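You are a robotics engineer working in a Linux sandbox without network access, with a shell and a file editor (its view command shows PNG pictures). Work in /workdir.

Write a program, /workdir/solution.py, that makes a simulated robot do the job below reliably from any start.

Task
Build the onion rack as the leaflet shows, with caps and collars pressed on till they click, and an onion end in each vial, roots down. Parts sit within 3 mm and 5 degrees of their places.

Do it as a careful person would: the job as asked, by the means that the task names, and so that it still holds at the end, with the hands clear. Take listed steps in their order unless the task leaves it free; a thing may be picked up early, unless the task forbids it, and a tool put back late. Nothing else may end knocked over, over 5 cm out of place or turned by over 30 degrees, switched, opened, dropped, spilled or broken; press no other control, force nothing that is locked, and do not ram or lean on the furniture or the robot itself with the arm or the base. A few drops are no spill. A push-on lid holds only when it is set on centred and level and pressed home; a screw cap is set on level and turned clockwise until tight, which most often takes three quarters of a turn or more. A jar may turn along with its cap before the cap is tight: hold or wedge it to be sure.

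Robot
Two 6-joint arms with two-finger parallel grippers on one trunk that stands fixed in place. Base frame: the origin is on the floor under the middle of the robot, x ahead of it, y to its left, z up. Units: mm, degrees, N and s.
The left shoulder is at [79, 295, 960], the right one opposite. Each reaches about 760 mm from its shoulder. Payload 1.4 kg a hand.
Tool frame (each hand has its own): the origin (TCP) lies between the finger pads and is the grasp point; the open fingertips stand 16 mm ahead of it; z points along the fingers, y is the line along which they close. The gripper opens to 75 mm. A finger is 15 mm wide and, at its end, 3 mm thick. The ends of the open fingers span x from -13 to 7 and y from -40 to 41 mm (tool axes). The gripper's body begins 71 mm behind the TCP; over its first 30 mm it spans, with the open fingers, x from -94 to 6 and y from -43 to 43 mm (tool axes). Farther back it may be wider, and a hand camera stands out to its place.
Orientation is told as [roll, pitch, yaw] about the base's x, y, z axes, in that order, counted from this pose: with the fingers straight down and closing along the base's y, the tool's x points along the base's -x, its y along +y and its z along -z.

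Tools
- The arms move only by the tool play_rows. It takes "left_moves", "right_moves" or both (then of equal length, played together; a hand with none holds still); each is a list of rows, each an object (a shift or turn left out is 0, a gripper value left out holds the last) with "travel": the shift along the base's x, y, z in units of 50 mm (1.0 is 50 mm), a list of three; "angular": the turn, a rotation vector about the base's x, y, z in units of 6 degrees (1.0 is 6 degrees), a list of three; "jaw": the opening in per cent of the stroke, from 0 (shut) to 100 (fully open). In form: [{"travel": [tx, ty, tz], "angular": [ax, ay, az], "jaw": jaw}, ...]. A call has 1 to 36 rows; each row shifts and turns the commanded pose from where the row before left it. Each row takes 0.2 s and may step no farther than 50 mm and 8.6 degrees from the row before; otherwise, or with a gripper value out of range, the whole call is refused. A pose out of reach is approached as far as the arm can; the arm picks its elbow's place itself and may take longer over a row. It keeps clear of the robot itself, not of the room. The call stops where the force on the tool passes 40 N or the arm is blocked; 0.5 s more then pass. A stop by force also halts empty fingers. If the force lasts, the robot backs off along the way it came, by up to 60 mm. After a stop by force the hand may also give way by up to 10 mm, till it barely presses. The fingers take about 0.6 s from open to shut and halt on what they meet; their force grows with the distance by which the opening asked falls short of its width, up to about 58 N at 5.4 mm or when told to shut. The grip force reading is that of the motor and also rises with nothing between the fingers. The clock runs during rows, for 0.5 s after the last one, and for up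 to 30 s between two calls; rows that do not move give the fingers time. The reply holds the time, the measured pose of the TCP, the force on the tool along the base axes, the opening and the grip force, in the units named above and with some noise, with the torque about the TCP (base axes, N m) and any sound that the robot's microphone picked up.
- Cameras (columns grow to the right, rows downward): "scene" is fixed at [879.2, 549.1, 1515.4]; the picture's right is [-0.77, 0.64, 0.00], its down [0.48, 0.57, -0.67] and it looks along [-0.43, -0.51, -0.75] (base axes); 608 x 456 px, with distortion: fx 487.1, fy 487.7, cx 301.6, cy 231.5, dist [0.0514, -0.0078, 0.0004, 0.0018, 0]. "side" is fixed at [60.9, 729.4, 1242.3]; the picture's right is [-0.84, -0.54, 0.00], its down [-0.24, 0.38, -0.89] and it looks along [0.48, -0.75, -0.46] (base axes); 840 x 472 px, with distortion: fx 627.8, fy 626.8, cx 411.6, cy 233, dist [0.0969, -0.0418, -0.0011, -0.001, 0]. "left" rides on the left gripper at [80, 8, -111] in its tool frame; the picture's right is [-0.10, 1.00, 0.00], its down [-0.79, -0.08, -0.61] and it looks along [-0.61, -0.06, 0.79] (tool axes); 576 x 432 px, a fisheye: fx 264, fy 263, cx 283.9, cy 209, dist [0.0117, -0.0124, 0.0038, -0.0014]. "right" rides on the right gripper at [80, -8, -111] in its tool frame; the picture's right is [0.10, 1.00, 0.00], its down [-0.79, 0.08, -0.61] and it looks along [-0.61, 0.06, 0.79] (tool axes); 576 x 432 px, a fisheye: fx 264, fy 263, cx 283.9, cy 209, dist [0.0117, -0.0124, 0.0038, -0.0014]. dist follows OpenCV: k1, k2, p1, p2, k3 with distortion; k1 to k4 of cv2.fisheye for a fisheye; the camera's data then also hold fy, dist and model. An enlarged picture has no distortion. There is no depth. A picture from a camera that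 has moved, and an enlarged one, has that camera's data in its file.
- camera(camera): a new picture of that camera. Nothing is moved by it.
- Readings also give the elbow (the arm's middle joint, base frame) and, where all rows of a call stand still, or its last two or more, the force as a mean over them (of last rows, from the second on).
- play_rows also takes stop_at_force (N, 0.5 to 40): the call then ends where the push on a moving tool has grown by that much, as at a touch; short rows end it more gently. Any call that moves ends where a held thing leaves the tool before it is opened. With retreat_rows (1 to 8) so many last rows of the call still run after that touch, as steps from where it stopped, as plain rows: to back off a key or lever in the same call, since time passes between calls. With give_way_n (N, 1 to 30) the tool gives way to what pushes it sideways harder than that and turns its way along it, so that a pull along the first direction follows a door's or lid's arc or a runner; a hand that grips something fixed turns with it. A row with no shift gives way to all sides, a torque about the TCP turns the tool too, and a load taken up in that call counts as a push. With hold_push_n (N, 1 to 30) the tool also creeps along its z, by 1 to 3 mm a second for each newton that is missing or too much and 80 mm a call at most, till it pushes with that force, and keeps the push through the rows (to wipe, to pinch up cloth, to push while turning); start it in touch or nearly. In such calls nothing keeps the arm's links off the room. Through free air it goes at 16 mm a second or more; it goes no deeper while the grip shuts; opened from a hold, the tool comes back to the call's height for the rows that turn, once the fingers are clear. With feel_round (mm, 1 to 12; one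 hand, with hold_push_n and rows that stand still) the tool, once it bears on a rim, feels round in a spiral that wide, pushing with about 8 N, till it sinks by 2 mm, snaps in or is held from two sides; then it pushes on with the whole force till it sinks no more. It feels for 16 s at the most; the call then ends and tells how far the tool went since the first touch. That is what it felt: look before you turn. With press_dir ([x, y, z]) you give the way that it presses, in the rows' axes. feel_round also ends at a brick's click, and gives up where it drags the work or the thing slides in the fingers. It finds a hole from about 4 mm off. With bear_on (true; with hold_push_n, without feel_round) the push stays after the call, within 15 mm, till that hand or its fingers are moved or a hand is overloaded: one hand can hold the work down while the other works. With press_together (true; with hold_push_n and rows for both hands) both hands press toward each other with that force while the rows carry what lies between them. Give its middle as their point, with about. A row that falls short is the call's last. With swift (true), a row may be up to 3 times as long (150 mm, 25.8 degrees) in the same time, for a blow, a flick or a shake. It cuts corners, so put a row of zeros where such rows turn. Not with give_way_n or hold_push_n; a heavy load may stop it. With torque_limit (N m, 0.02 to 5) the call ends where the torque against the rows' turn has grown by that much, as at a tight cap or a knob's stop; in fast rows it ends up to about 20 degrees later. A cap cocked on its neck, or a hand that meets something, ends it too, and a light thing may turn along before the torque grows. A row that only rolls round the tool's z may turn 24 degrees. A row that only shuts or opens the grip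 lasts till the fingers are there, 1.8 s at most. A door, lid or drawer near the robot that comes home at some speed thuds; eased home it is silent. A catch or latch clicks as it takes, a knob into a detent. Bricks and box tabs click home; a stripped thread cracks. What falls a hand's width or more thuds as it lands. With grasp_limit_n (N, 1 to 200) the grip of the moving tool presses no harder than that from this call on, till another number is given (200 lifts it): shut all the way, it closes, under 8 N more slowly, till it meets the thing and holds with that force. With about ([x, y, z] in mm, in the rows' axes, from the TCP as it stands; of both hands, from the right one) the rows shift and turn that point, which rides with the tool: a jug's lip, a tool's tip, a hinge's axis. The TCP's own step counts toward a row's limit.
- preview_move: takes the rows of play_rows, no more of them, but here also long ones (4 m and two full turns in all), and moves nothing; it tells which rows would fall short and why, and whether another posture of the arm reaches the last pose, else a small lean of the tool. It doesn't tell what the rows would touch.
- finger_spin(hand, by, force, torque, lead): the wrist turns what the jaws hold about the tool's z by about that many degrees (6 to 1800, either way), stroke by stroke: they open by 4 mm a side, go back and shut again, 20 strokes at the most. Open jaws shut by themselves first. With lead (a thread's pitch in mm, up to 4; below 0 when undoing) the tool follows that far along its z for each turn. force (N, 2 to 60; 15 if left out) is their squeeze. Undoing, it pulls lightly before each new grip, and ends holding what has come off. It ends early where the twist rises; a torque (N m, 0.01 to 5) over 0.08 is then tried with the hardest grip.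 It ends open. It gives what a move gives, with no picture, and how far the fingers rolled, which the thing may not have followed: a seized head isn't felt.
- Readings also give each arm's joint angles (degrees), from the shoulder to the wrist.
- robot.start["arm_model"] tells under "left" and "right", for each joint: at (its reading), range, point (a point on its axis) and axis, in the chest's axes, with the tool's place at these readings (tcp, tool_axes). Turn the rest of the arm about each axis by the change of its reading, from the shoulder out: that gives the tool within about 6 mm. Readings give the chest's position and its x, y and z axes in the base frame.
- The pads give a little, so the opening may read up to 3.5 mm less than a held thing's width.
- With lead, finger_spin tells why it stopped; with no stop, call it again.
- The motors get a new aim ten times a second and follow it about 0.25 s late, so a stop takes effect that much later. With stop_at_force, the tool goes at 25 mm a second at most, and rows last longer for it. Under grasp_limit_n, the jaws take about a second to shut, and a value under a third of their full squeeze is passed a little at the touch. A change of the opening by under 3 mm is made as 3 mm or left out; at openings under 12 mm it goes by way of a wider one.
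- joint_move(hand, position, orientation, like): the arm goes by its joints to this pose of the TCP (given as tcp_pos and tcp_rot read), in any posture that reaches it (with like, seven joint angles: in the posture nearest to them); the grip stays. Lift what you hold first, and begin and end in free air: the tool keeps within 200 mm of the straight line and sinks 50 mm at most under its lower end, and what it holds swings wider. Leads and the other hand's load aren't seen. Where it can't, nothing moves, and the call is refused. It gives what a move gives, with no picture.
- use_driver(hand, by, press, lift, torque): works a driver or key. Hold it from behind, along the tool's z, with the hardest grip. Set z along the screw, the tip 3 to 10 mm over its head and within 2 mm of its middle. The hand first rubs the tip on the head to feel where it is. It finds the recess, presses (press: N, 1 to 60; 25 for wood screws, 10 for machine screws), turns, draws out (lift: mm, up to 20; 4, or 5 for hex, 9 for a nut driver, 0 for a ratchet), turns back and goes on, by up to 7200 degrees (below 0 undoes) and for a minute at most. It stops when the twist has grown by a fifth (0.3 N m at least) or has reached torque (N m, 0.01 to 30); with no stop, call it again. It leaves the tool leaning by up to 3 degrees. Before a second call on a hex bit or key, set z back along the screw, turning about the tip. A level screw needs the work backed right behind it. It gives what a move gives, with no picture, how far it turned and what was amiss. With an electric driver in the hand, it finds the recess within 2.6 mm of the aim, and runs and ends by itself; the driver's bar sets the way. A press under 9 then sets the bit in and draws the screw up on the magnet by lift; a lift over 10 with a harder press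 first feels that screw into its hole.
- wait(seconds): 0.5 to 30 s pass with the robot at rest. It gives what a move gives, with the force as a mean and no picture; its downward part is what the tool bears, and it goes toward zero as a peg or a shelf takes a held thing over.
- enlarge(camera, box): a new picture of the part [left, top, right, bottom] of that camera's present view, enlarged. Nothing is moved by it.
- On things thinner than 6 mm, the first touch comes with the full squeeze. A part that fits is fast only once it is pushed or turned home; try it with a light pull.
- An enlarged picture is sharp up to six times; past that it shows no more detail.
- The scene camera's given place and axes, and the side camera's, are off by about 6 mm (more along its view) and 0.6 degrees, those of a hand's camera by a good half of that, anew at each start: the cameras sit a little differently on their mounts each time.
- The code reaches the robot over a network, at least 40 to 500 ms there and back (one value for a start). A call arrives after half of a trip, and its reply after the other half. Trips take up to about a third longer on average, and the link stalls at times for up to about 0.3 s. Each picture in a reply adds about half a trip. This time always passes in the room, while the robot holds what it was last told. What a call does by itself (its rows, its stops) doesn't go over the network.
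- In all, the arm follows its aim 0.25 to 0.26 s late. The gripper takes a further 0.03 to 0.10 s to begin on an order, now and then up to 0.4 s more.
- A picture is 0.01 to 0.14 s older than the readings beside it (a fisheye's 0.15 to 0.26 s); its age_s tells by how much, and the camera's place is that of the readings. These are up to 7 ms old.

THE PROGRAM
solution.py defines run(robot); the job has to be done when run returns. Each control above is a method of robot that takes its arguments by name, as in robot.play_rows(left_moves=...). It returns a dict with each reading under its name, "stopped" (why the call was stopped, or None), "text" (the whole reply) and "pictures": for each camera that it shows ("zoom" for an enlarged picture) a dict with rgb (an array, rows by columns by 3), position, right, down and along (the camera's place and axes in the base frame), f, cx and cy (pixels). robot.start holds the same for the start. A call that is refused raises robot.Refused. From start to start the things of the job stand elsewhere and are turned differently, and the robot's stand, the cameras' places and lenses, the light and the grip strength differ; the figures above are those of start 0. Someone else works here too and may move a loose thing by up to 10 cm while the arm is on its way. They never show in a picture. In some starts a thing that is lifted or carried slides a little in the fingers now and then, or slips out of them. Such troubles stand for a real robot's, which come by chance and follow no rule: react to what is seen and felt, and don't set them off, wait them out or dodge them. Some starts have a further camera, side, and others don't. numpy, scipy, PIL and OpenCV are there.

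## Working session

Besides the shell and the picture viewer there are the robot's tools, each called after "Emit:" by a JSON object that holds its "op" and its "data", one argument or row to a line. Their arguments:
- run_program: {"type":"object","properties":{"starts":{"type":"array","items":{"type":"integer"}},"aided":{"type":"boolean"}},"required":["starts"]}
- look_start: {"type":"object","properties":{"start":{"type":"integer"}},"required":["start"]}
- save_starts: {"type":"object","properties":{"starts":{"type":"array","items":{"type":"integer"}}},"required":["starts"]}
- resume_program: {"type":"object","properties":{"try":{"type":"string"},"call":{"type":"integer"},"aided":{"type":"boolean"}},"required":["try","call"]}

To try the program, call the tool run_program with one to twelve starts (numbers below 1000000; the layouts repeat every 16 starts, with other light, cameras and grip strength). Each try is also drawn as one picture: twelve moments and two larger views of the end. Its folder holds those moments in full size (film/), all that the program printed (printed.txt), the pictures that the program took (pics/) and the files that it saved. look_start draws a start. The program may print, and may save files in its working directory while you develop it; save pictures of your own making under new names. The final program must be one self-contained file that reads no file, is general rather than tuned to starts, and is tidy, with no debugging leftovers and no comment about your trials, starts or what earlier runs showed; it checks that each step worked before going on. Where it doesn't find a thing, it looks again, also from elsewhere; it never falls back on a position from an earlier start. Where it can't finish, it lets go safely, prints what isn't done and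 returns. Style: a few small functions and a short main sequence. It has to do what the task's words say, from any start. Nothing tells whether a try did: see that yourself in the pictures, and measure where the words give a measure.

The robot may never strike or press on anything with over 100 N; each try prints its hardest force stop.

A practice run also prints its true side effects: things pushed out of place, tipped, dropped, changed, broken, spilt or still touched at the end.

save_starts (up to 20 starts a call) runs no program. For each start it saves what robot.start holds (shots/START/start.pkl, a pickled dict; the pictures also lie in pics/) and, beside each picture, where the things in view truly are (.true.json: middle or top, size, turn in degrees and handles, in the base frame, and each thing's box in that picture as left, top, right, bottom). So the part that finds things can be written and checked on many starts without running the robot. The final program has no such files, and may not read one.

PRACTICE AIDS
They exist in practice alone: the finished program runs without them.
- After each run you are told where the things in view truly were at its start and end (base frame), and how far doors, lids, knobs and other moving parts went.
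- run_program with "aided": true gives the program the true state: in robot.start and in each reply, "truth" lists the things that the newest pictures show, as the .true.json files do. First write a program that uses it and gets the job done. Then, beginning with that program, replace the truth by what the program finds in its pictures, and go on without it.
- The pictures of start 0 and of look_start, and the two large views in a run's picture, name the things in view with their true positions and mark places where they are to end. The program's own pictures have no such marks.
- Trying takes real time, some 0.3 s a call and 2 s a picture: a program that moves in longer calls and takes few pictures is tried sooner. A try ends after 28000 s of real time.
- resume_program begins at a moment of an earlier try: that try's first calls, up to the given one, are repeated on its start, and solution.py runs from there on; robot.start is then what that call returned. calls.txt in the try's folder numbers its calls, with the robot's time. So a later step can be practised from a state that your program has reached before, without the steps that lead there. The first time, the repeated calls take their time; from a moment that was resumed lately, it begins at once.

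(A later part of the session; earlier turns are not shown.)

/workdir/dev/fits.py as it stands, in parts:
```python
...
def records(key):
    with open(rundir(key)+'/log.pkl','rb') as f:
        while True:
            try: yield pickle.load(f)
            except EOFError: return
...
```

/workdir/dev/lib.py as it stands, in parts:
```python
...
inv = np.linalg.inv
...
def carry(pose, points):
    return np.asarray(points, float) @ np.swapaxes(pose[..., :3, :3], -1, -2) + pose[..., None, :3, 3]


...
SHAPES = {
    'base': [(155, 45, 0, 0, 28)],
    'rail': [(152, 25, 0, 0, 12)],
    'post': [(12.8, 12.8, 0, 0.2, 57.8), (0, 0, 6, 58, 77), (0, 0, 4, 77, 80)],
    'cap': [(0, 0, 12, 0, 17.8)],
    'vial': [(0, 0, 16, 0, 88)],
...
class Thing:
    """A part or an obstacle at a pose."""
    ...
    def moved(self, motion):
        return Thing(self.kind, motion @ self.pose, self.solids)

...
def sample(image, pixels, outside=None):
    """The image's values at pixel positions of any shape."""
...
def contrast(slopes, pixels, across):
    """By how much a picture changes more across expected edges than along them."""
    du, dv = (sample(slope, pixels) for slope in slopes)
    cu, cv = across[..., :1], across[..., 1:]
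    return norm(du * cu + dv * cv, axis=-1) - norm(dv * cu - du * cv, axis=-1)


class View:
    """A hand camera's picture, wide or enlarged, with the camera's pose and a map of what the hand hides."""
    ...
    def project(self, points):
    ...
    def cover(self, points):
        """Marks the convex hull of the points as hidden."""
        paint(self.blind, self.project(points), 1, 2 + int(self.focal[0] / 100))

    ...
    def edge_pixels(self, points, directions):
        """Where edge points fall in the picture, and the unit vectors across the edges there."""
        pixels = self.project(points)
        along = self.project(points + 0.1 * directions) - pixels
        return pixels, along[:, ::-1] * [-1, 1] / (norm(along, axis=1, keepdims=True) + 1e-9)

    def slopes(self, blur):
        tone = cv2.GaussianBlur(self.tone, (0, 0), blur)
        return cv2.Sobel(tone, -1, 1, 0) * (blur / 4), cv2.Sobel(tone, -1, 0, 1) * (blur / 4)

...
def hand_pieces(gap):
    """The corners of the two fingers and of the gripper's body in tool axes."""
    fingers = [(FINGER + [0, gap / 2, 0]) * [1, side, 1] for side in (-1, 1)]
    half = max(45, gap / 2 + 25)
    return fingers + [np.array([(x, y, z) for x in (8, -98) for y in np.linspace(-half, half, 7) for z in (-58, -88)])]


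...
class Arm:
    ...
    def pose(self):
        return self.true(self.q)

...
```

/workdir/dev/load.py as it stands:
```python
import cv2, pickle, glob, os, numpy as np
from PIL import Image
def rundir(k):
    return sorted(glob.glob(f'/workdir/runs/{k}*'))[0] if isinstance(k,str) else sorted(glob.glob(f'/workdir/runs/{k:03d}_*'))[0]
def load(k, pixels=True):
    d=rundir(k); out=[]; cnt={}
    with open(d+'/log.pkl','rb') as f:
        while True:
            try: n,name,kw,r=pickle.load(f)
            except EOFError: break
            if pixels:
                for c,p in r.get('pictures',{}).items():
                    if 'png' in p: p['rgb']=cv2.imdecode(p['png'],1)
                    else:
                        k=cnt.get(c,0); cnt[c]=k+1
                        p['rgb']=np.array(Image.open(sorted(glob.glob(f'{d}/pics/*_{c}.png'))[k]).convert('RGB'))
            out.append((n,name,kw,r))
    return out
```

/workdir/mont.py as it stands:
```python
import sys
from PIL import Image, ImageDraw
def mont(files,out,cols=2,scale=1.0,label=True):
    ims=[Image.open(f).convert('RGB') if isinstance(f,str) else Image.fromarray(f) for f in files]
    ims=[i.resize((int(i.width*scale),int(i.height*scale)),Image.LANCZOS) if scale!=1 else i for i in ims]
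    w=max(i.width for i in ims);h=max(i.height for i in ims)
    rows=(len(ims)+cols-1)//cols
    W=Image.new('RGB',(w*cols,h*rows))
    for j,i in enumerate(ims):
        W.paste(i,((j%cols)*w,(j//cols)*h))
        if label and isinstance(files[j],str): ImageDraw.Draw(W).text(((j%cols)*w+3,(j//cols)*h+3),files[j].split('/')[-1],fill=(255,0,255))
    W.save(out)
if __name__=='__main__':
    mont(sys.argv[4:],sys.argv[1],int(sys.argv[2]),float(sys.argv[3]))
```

View /tmp/m1.png

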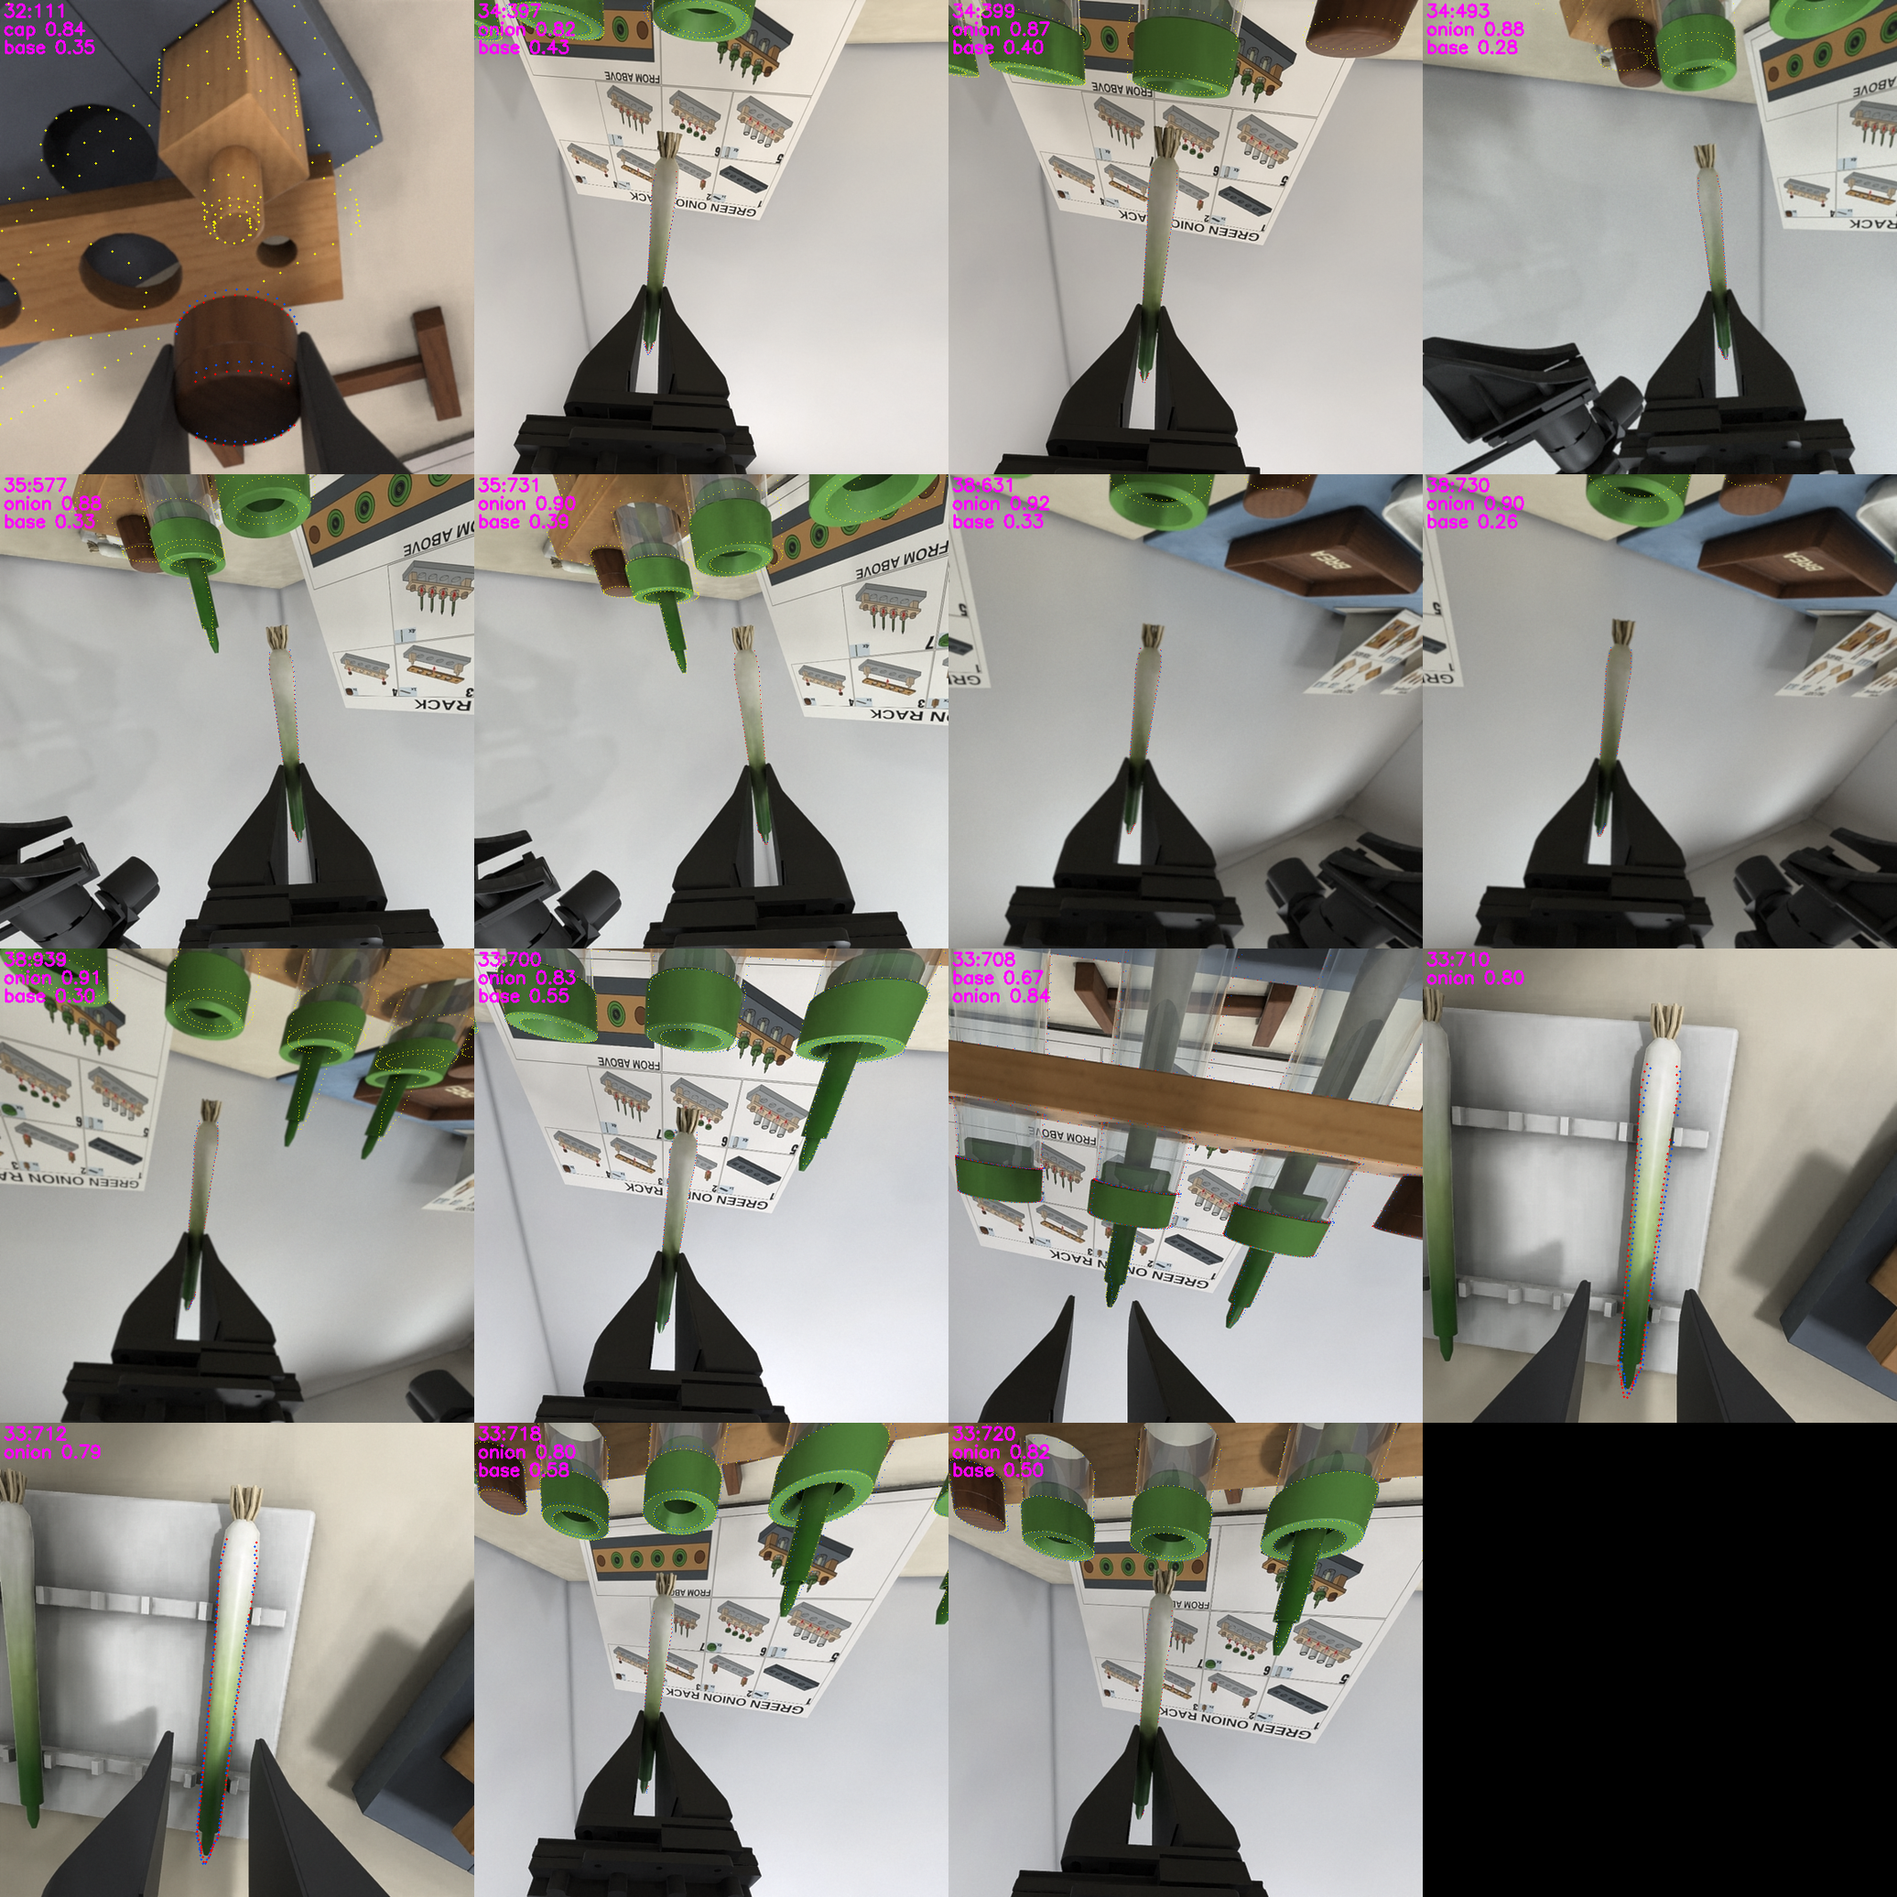

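```bash
cd /workdir/dev && cat > mkcases.py <<'EOF'
"""mkcases.py RUN...: writes the refit calls of runs, picture by picture, to cases/"""
from fits import *
import glob,os
os.makedirs('/workdir/cases',exist_ok=True)
for pat in sys.argv[1:]:
  for d in sorted(glob.glob('/workdir/runs/%s*'%pat)):
    key=os.path.basename(d); pics={}; C={}; phase=None; truth=[]; B=None
    for n,name,kw,r in records(key):
        if name=='play_rows': side='left' if 'left_moves' in kw else 'right'
        if r.get('truth'):
            truth=r['truth']; B=([t for t in truth if t['name']=='slate base'] or [B])[0]
        if name in('camera','enlarge'): pics={n:(list(r['pictures'].values())[0],r.get('truth',[]),B,kw['camera'])}
        if name=='note' and kw.get('what')=='align' and kw['pic'] in pics:
            p,T,b,side=pics[kw['pic']]
            c=C.setdefault(kw['pic'],dict(key=key,n=kw['pic'],pic=p,truth=T,base=b,side=side,fits=[])); c['fits'].append(kw)
    for c in C.values():
        F=c['fits']; k0=F[0]['things'][0][0]; inhand=abs(F[0]['pivot'][2,2])<.5
        c['type']='sight' if inhand and F[-1]['things'][0][0]=='base' else 'down' if inhand else 'check' if k0=='base' else 'pick'
        c['kind']=F[-1]['things'][0][0] if c['type']=='check' else k0
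    pickle.dump(list(C.values()),open('/workdir/cases/%s.pkl'%key,'wb')); print(key,len(C))
EOF
python3 mkcases.py 017 && cat > cases.py <<'EOF'
from dbg import *
import glob,pickle
def cases(pat='',typ=None,kind=None):
    for f in sorted(glob.glob('/workdir/cases/%s*.pkl'%pat)):
        for c in pickle.load(open(f,'rb')):
            if typ in(None,c['type']) and kind in(None,c['kind']): yield c
def view_of(c):
    p=dict(c['pic']); p['rgb']=cv2.imdecode(p['png'],1); v=View(p); kw=c['fits'][0]; v.pose=kw['pose']; v.tool=kw['tool']; v.gap=kw['gap']
    for piece in hand_pieces(kw['gap']): v.cover(carry(kw['tool'],piece))
    return v
def things_of(L): return [Thing(k,p.copy(),s if k not in SHAPES else None) for k,p,s in L]
def result(kw): return [t.moved(kw['move']) for t in things_of(kw['things'])]
def unroll(v,part,rs,zs):
    """the picture on the plane through the part's axis that faces the eye"""
    e=carry(inv(part.pose),[v.eye])[0]; side=np.array([-e[1],e[0],0])/np.hypot(*e[:2])
    P=rs[None,:,None]*side+zs[:,None,None]*Z
    return sample(v.rgb,v.project(carry(part.pose,P.reshape(-1,3)).reshape(P.shape)))
EOF
cat > t18.py <<'EOF'
from cases import *
ims=[]
for kind,n in(('vial',4),('onion',0)):
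    C=[c for c in cases('017','pick',kind) if c['fits'][0]['reach']==3 and c['fits'][0]['share']>.93][:n]
    for c in C:
        v=view_of(c); im=v.rgb.astype(np.float32); part=result(c['fits'][0])[0]
        im=np.clip((im-im.mean())*2.2+128,0,255).astype(np.uint8)
        ims.append(cv2.resize(im[:,130:450],None,fx=1.6,fy=1.6,interpolation=cv2.INTER_CUBIC)); print(c['key'],c['n'],v.focal,v.rgb.shape)
mont(ims,'/tmp/m1.png',4,1)
EOF
python3 t18.py
```

```text
017_start32 47
017_start33 115
017_start34 110
017_start35 112
017_start36 116
017_start37 124
017_start38 124
017_start39 21
017_start33 392 [996.6 996.6] (576, 576, 3)
017_start33 412 [985.7 985.7] (576, 576, 3)
017_start33 433 [872. 872.] (576, 576, 3)
017_start33 552 [1017.4 1017.4] (576, 576, 3)
```

View /tmp/m1.png

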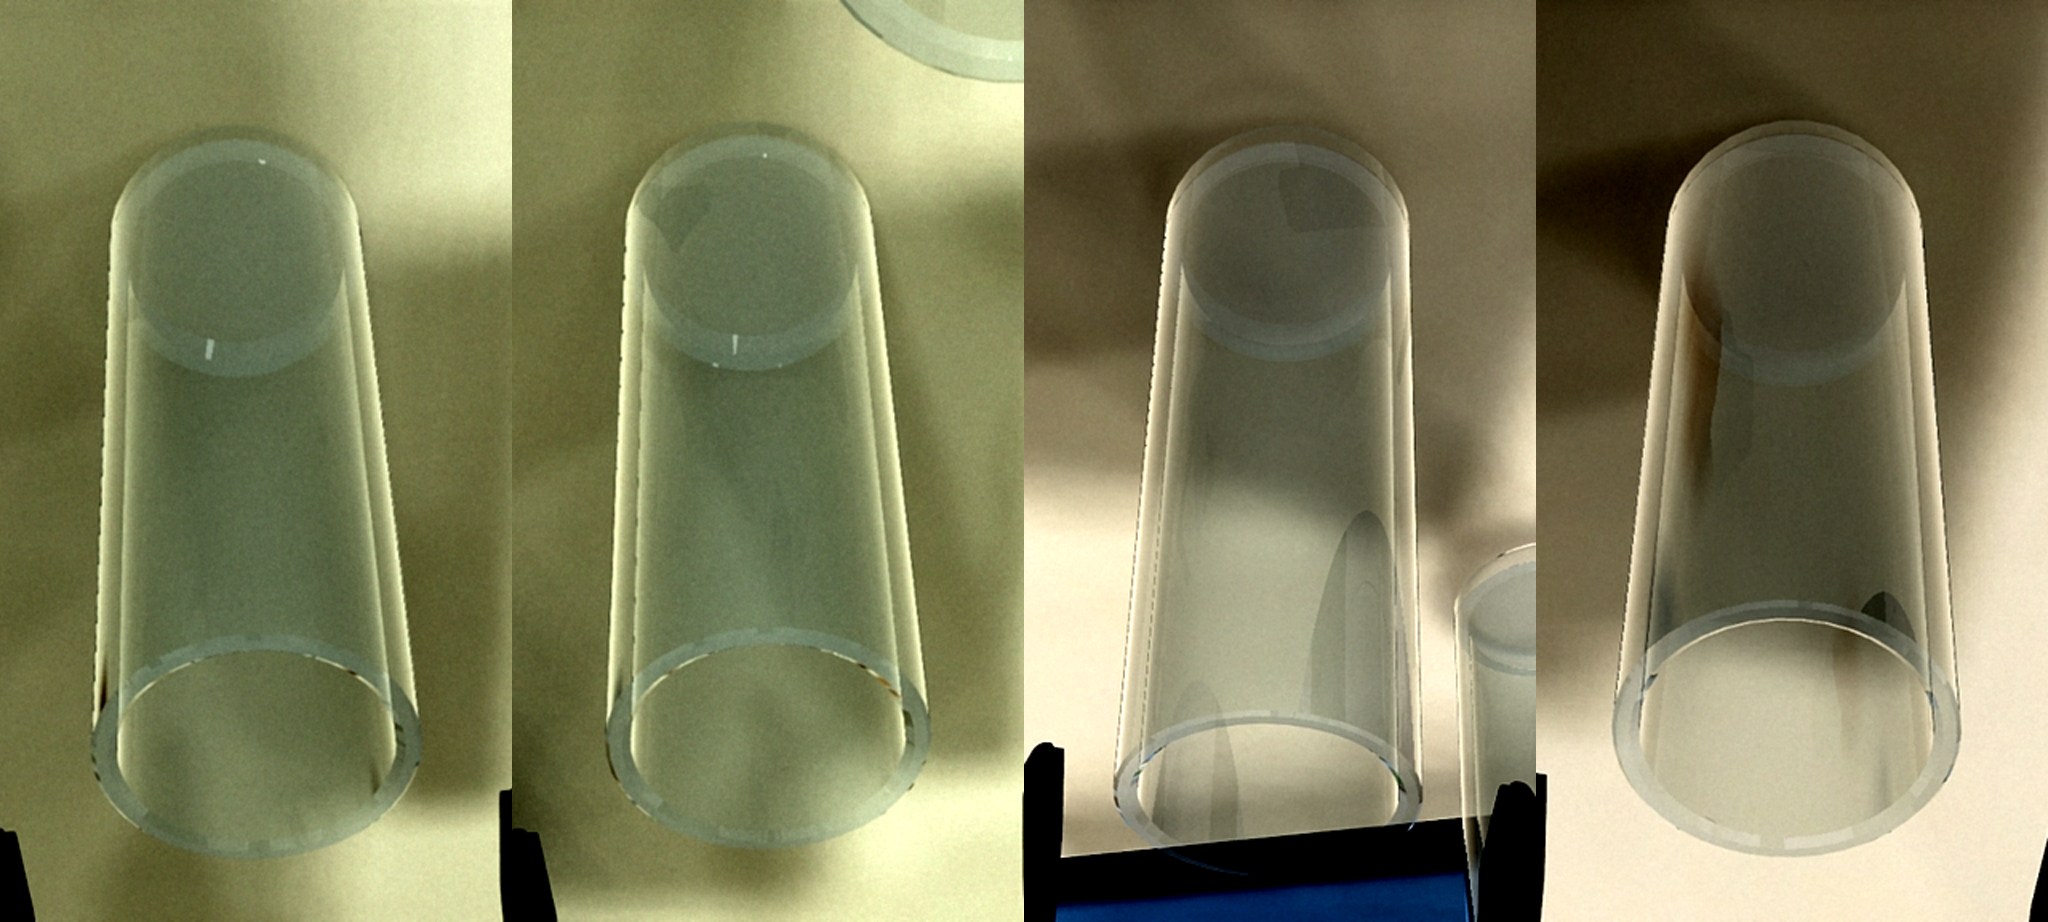

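```bash
cd /workdir/dev && cat > t18.py <<'EOF'
from cases import *
def ringmap(kind,typ,least,rs,zs,N=25):
    acc=0;k=0;sil=0
    for c in cases('017',typ,kind):
        kw=c['fits'][0]
        if kw['share']<least: continue
        v=view_of(c); part=result(kw)[0]; sl=v.slopes(1); e=carry(inv(part.pose),[v.eye])[0]; a0=np.arctan2(e[1],e[0])
        M=np.zeros((2,len(zs),len(rs)))
        for h,off in enumerate((0,np.pi)):
            a=a0+off+np.linspace(-1.5,1.5,24)
            for i,z in enumerate(zs):
                P=np.stack([np.outer(rs,np.cos(a)),np.outer(rs,np.sin(a)),np.full((len(rs),24),z)],-1).reshape(-1,3); D=np.tile(np.c_[-np.sin(a),np.cos(a),0*a],(len(rs),1))
                px,ac=v.edge_pixels(carry(part.pose,P),D@part.pose[:3,:3].T); M[h,i]=np.clip(contrast(sl,px,ac)/.3,-1,1).reshape(len(rs),-1).mean(1)
        acc=acc+M;k+=1
        if k>=N: break
    return acc/k
for kind,least,rs,zs in(('vial',.92,np.arange(11,18,.25),np.r_[np.arange(-2,7,.25),np.arange(84,91,.25)]),('collar',.78,np.arange(6,19,.25),np.arange(-2,22,.5)),('cap',.88,np.arange(9,14,.25),np.arange(-2,21,.5))):
    M=ringmap(kind,'pick',least,rs,zs,12)
    for h in(0,1):
        pk=np.argwhere((M[h]==ndimage.maximum_filter(M[h],5))&(M[h]>.15)); print(kind,'near far'.split()[h],['r%.2f z%.2f %.2f'%(rs[j],zs[i],M[h,i,j]) for i,j in pk])
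ims=[]
rs=np.arange(-10,10,.1); zs=np.arange(-12,147,.1)
for typ in 'sight','pick':
  C=[c for c in cases('017',typ,'onion') if c['fits'][0]['share']>.87]
  for c in C[::max(1,len(C)//5)][:5]:
    v=view_of(c); im=unroll(v,result(c['fits'][0])[0],rs,zs)
    for z in(0,12,21,121,126,135): im[int((z+12)*10),:30]=(255,0,0)
    ims.append(np.vstack([im[:480],im[-380:]]))
mont(ims,'/tmp/m1.png',10,1)
EOF
python3 t18.py
```

```text
vial near ['r15.00 z-2.00 0.53', 'r14.50 z0.75 0.48', 'r16.25 z0.75 0.71', 'r14.75 z1.50 0.49', 'r13.75 z4.25 0.49', 'r16.25 z4.25 0.53', 'r14.00 z5.00 0.49', 'r16.50 z5.00 0.53', 'r14.75 z6.50 0.49', 'r16.00 z6.75 0.39', 'r13.50 z85.00 0.50', 'r16.25 z85.00 0.26', 'r13.75 z87.25 0.71', 'r14.50 z88.25 0.66', 'r16.25 z88.25 0.56', 'r13.00 z89.25 0.28', 'r16.00 z90.25 0.49']
vial far ['r15.00 z-2.00 0.38', 'r14.75 z0.00 0.36', 'r16.75 z0.50 0.25', 'r16.75 z3.00 0.31', 'r16.00 z4.00 0.30', 'r13.50 z4.75 0.43', 'r15.25 z5.25 0.31', 'r14.00 z87.00 0.53', 'r16.25 z87.75 0.72']
collar near ['r14.25 z-0.50 0.57', 'r16.00 z0.00 0.60', 'r15.25 z1.00 0.60', 'r13.50 z1.50 0.53', 'r16.25 z1.50 0.64', 'r16.75 z3.50 0.65', 'r6.25 z7.00 0.16', 'r7.75 z7.50 0.15', 'r17.00 z7.50 0.97', 'r9.25 z10.00 0.16', 'r11.00 z12.00 0.20', 'r12.25 z13.00 0.21', 'r17.25 z14.00 0.27', 'r8.00 z15.50 0.86', 'r12.25 z19.50 0.96', 'r17.25 z19.50 0.94']
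collar far ['r7.50 z1.00 0.18', 'r7.50 z7.50 0.44', 'r18.25 z14.00 0.24', 'r8.00 z14.50 0.99', 'r16.75 z19.00 1.00', 'r17.00 z19.00 1.00', 'r12.25 z19.50 0.74']
cap near ['r11.50 z-0.50 0.78', 'r12.25 z9.00 0.20', 'r11.00 z10.50 0.55', 'r12.50 z11.50 0.50', 'r12.00 z15.00 0.24', 'r11.75 z17.50 0.71']
cap far ['r12.25 z-2.00 0.17', 'r12.50 z0.50 0.17', 'r12.75 z6.50 0.16', 'r12.50 z8.50 0.17', 'r11.50 z18.00 0.97']
```

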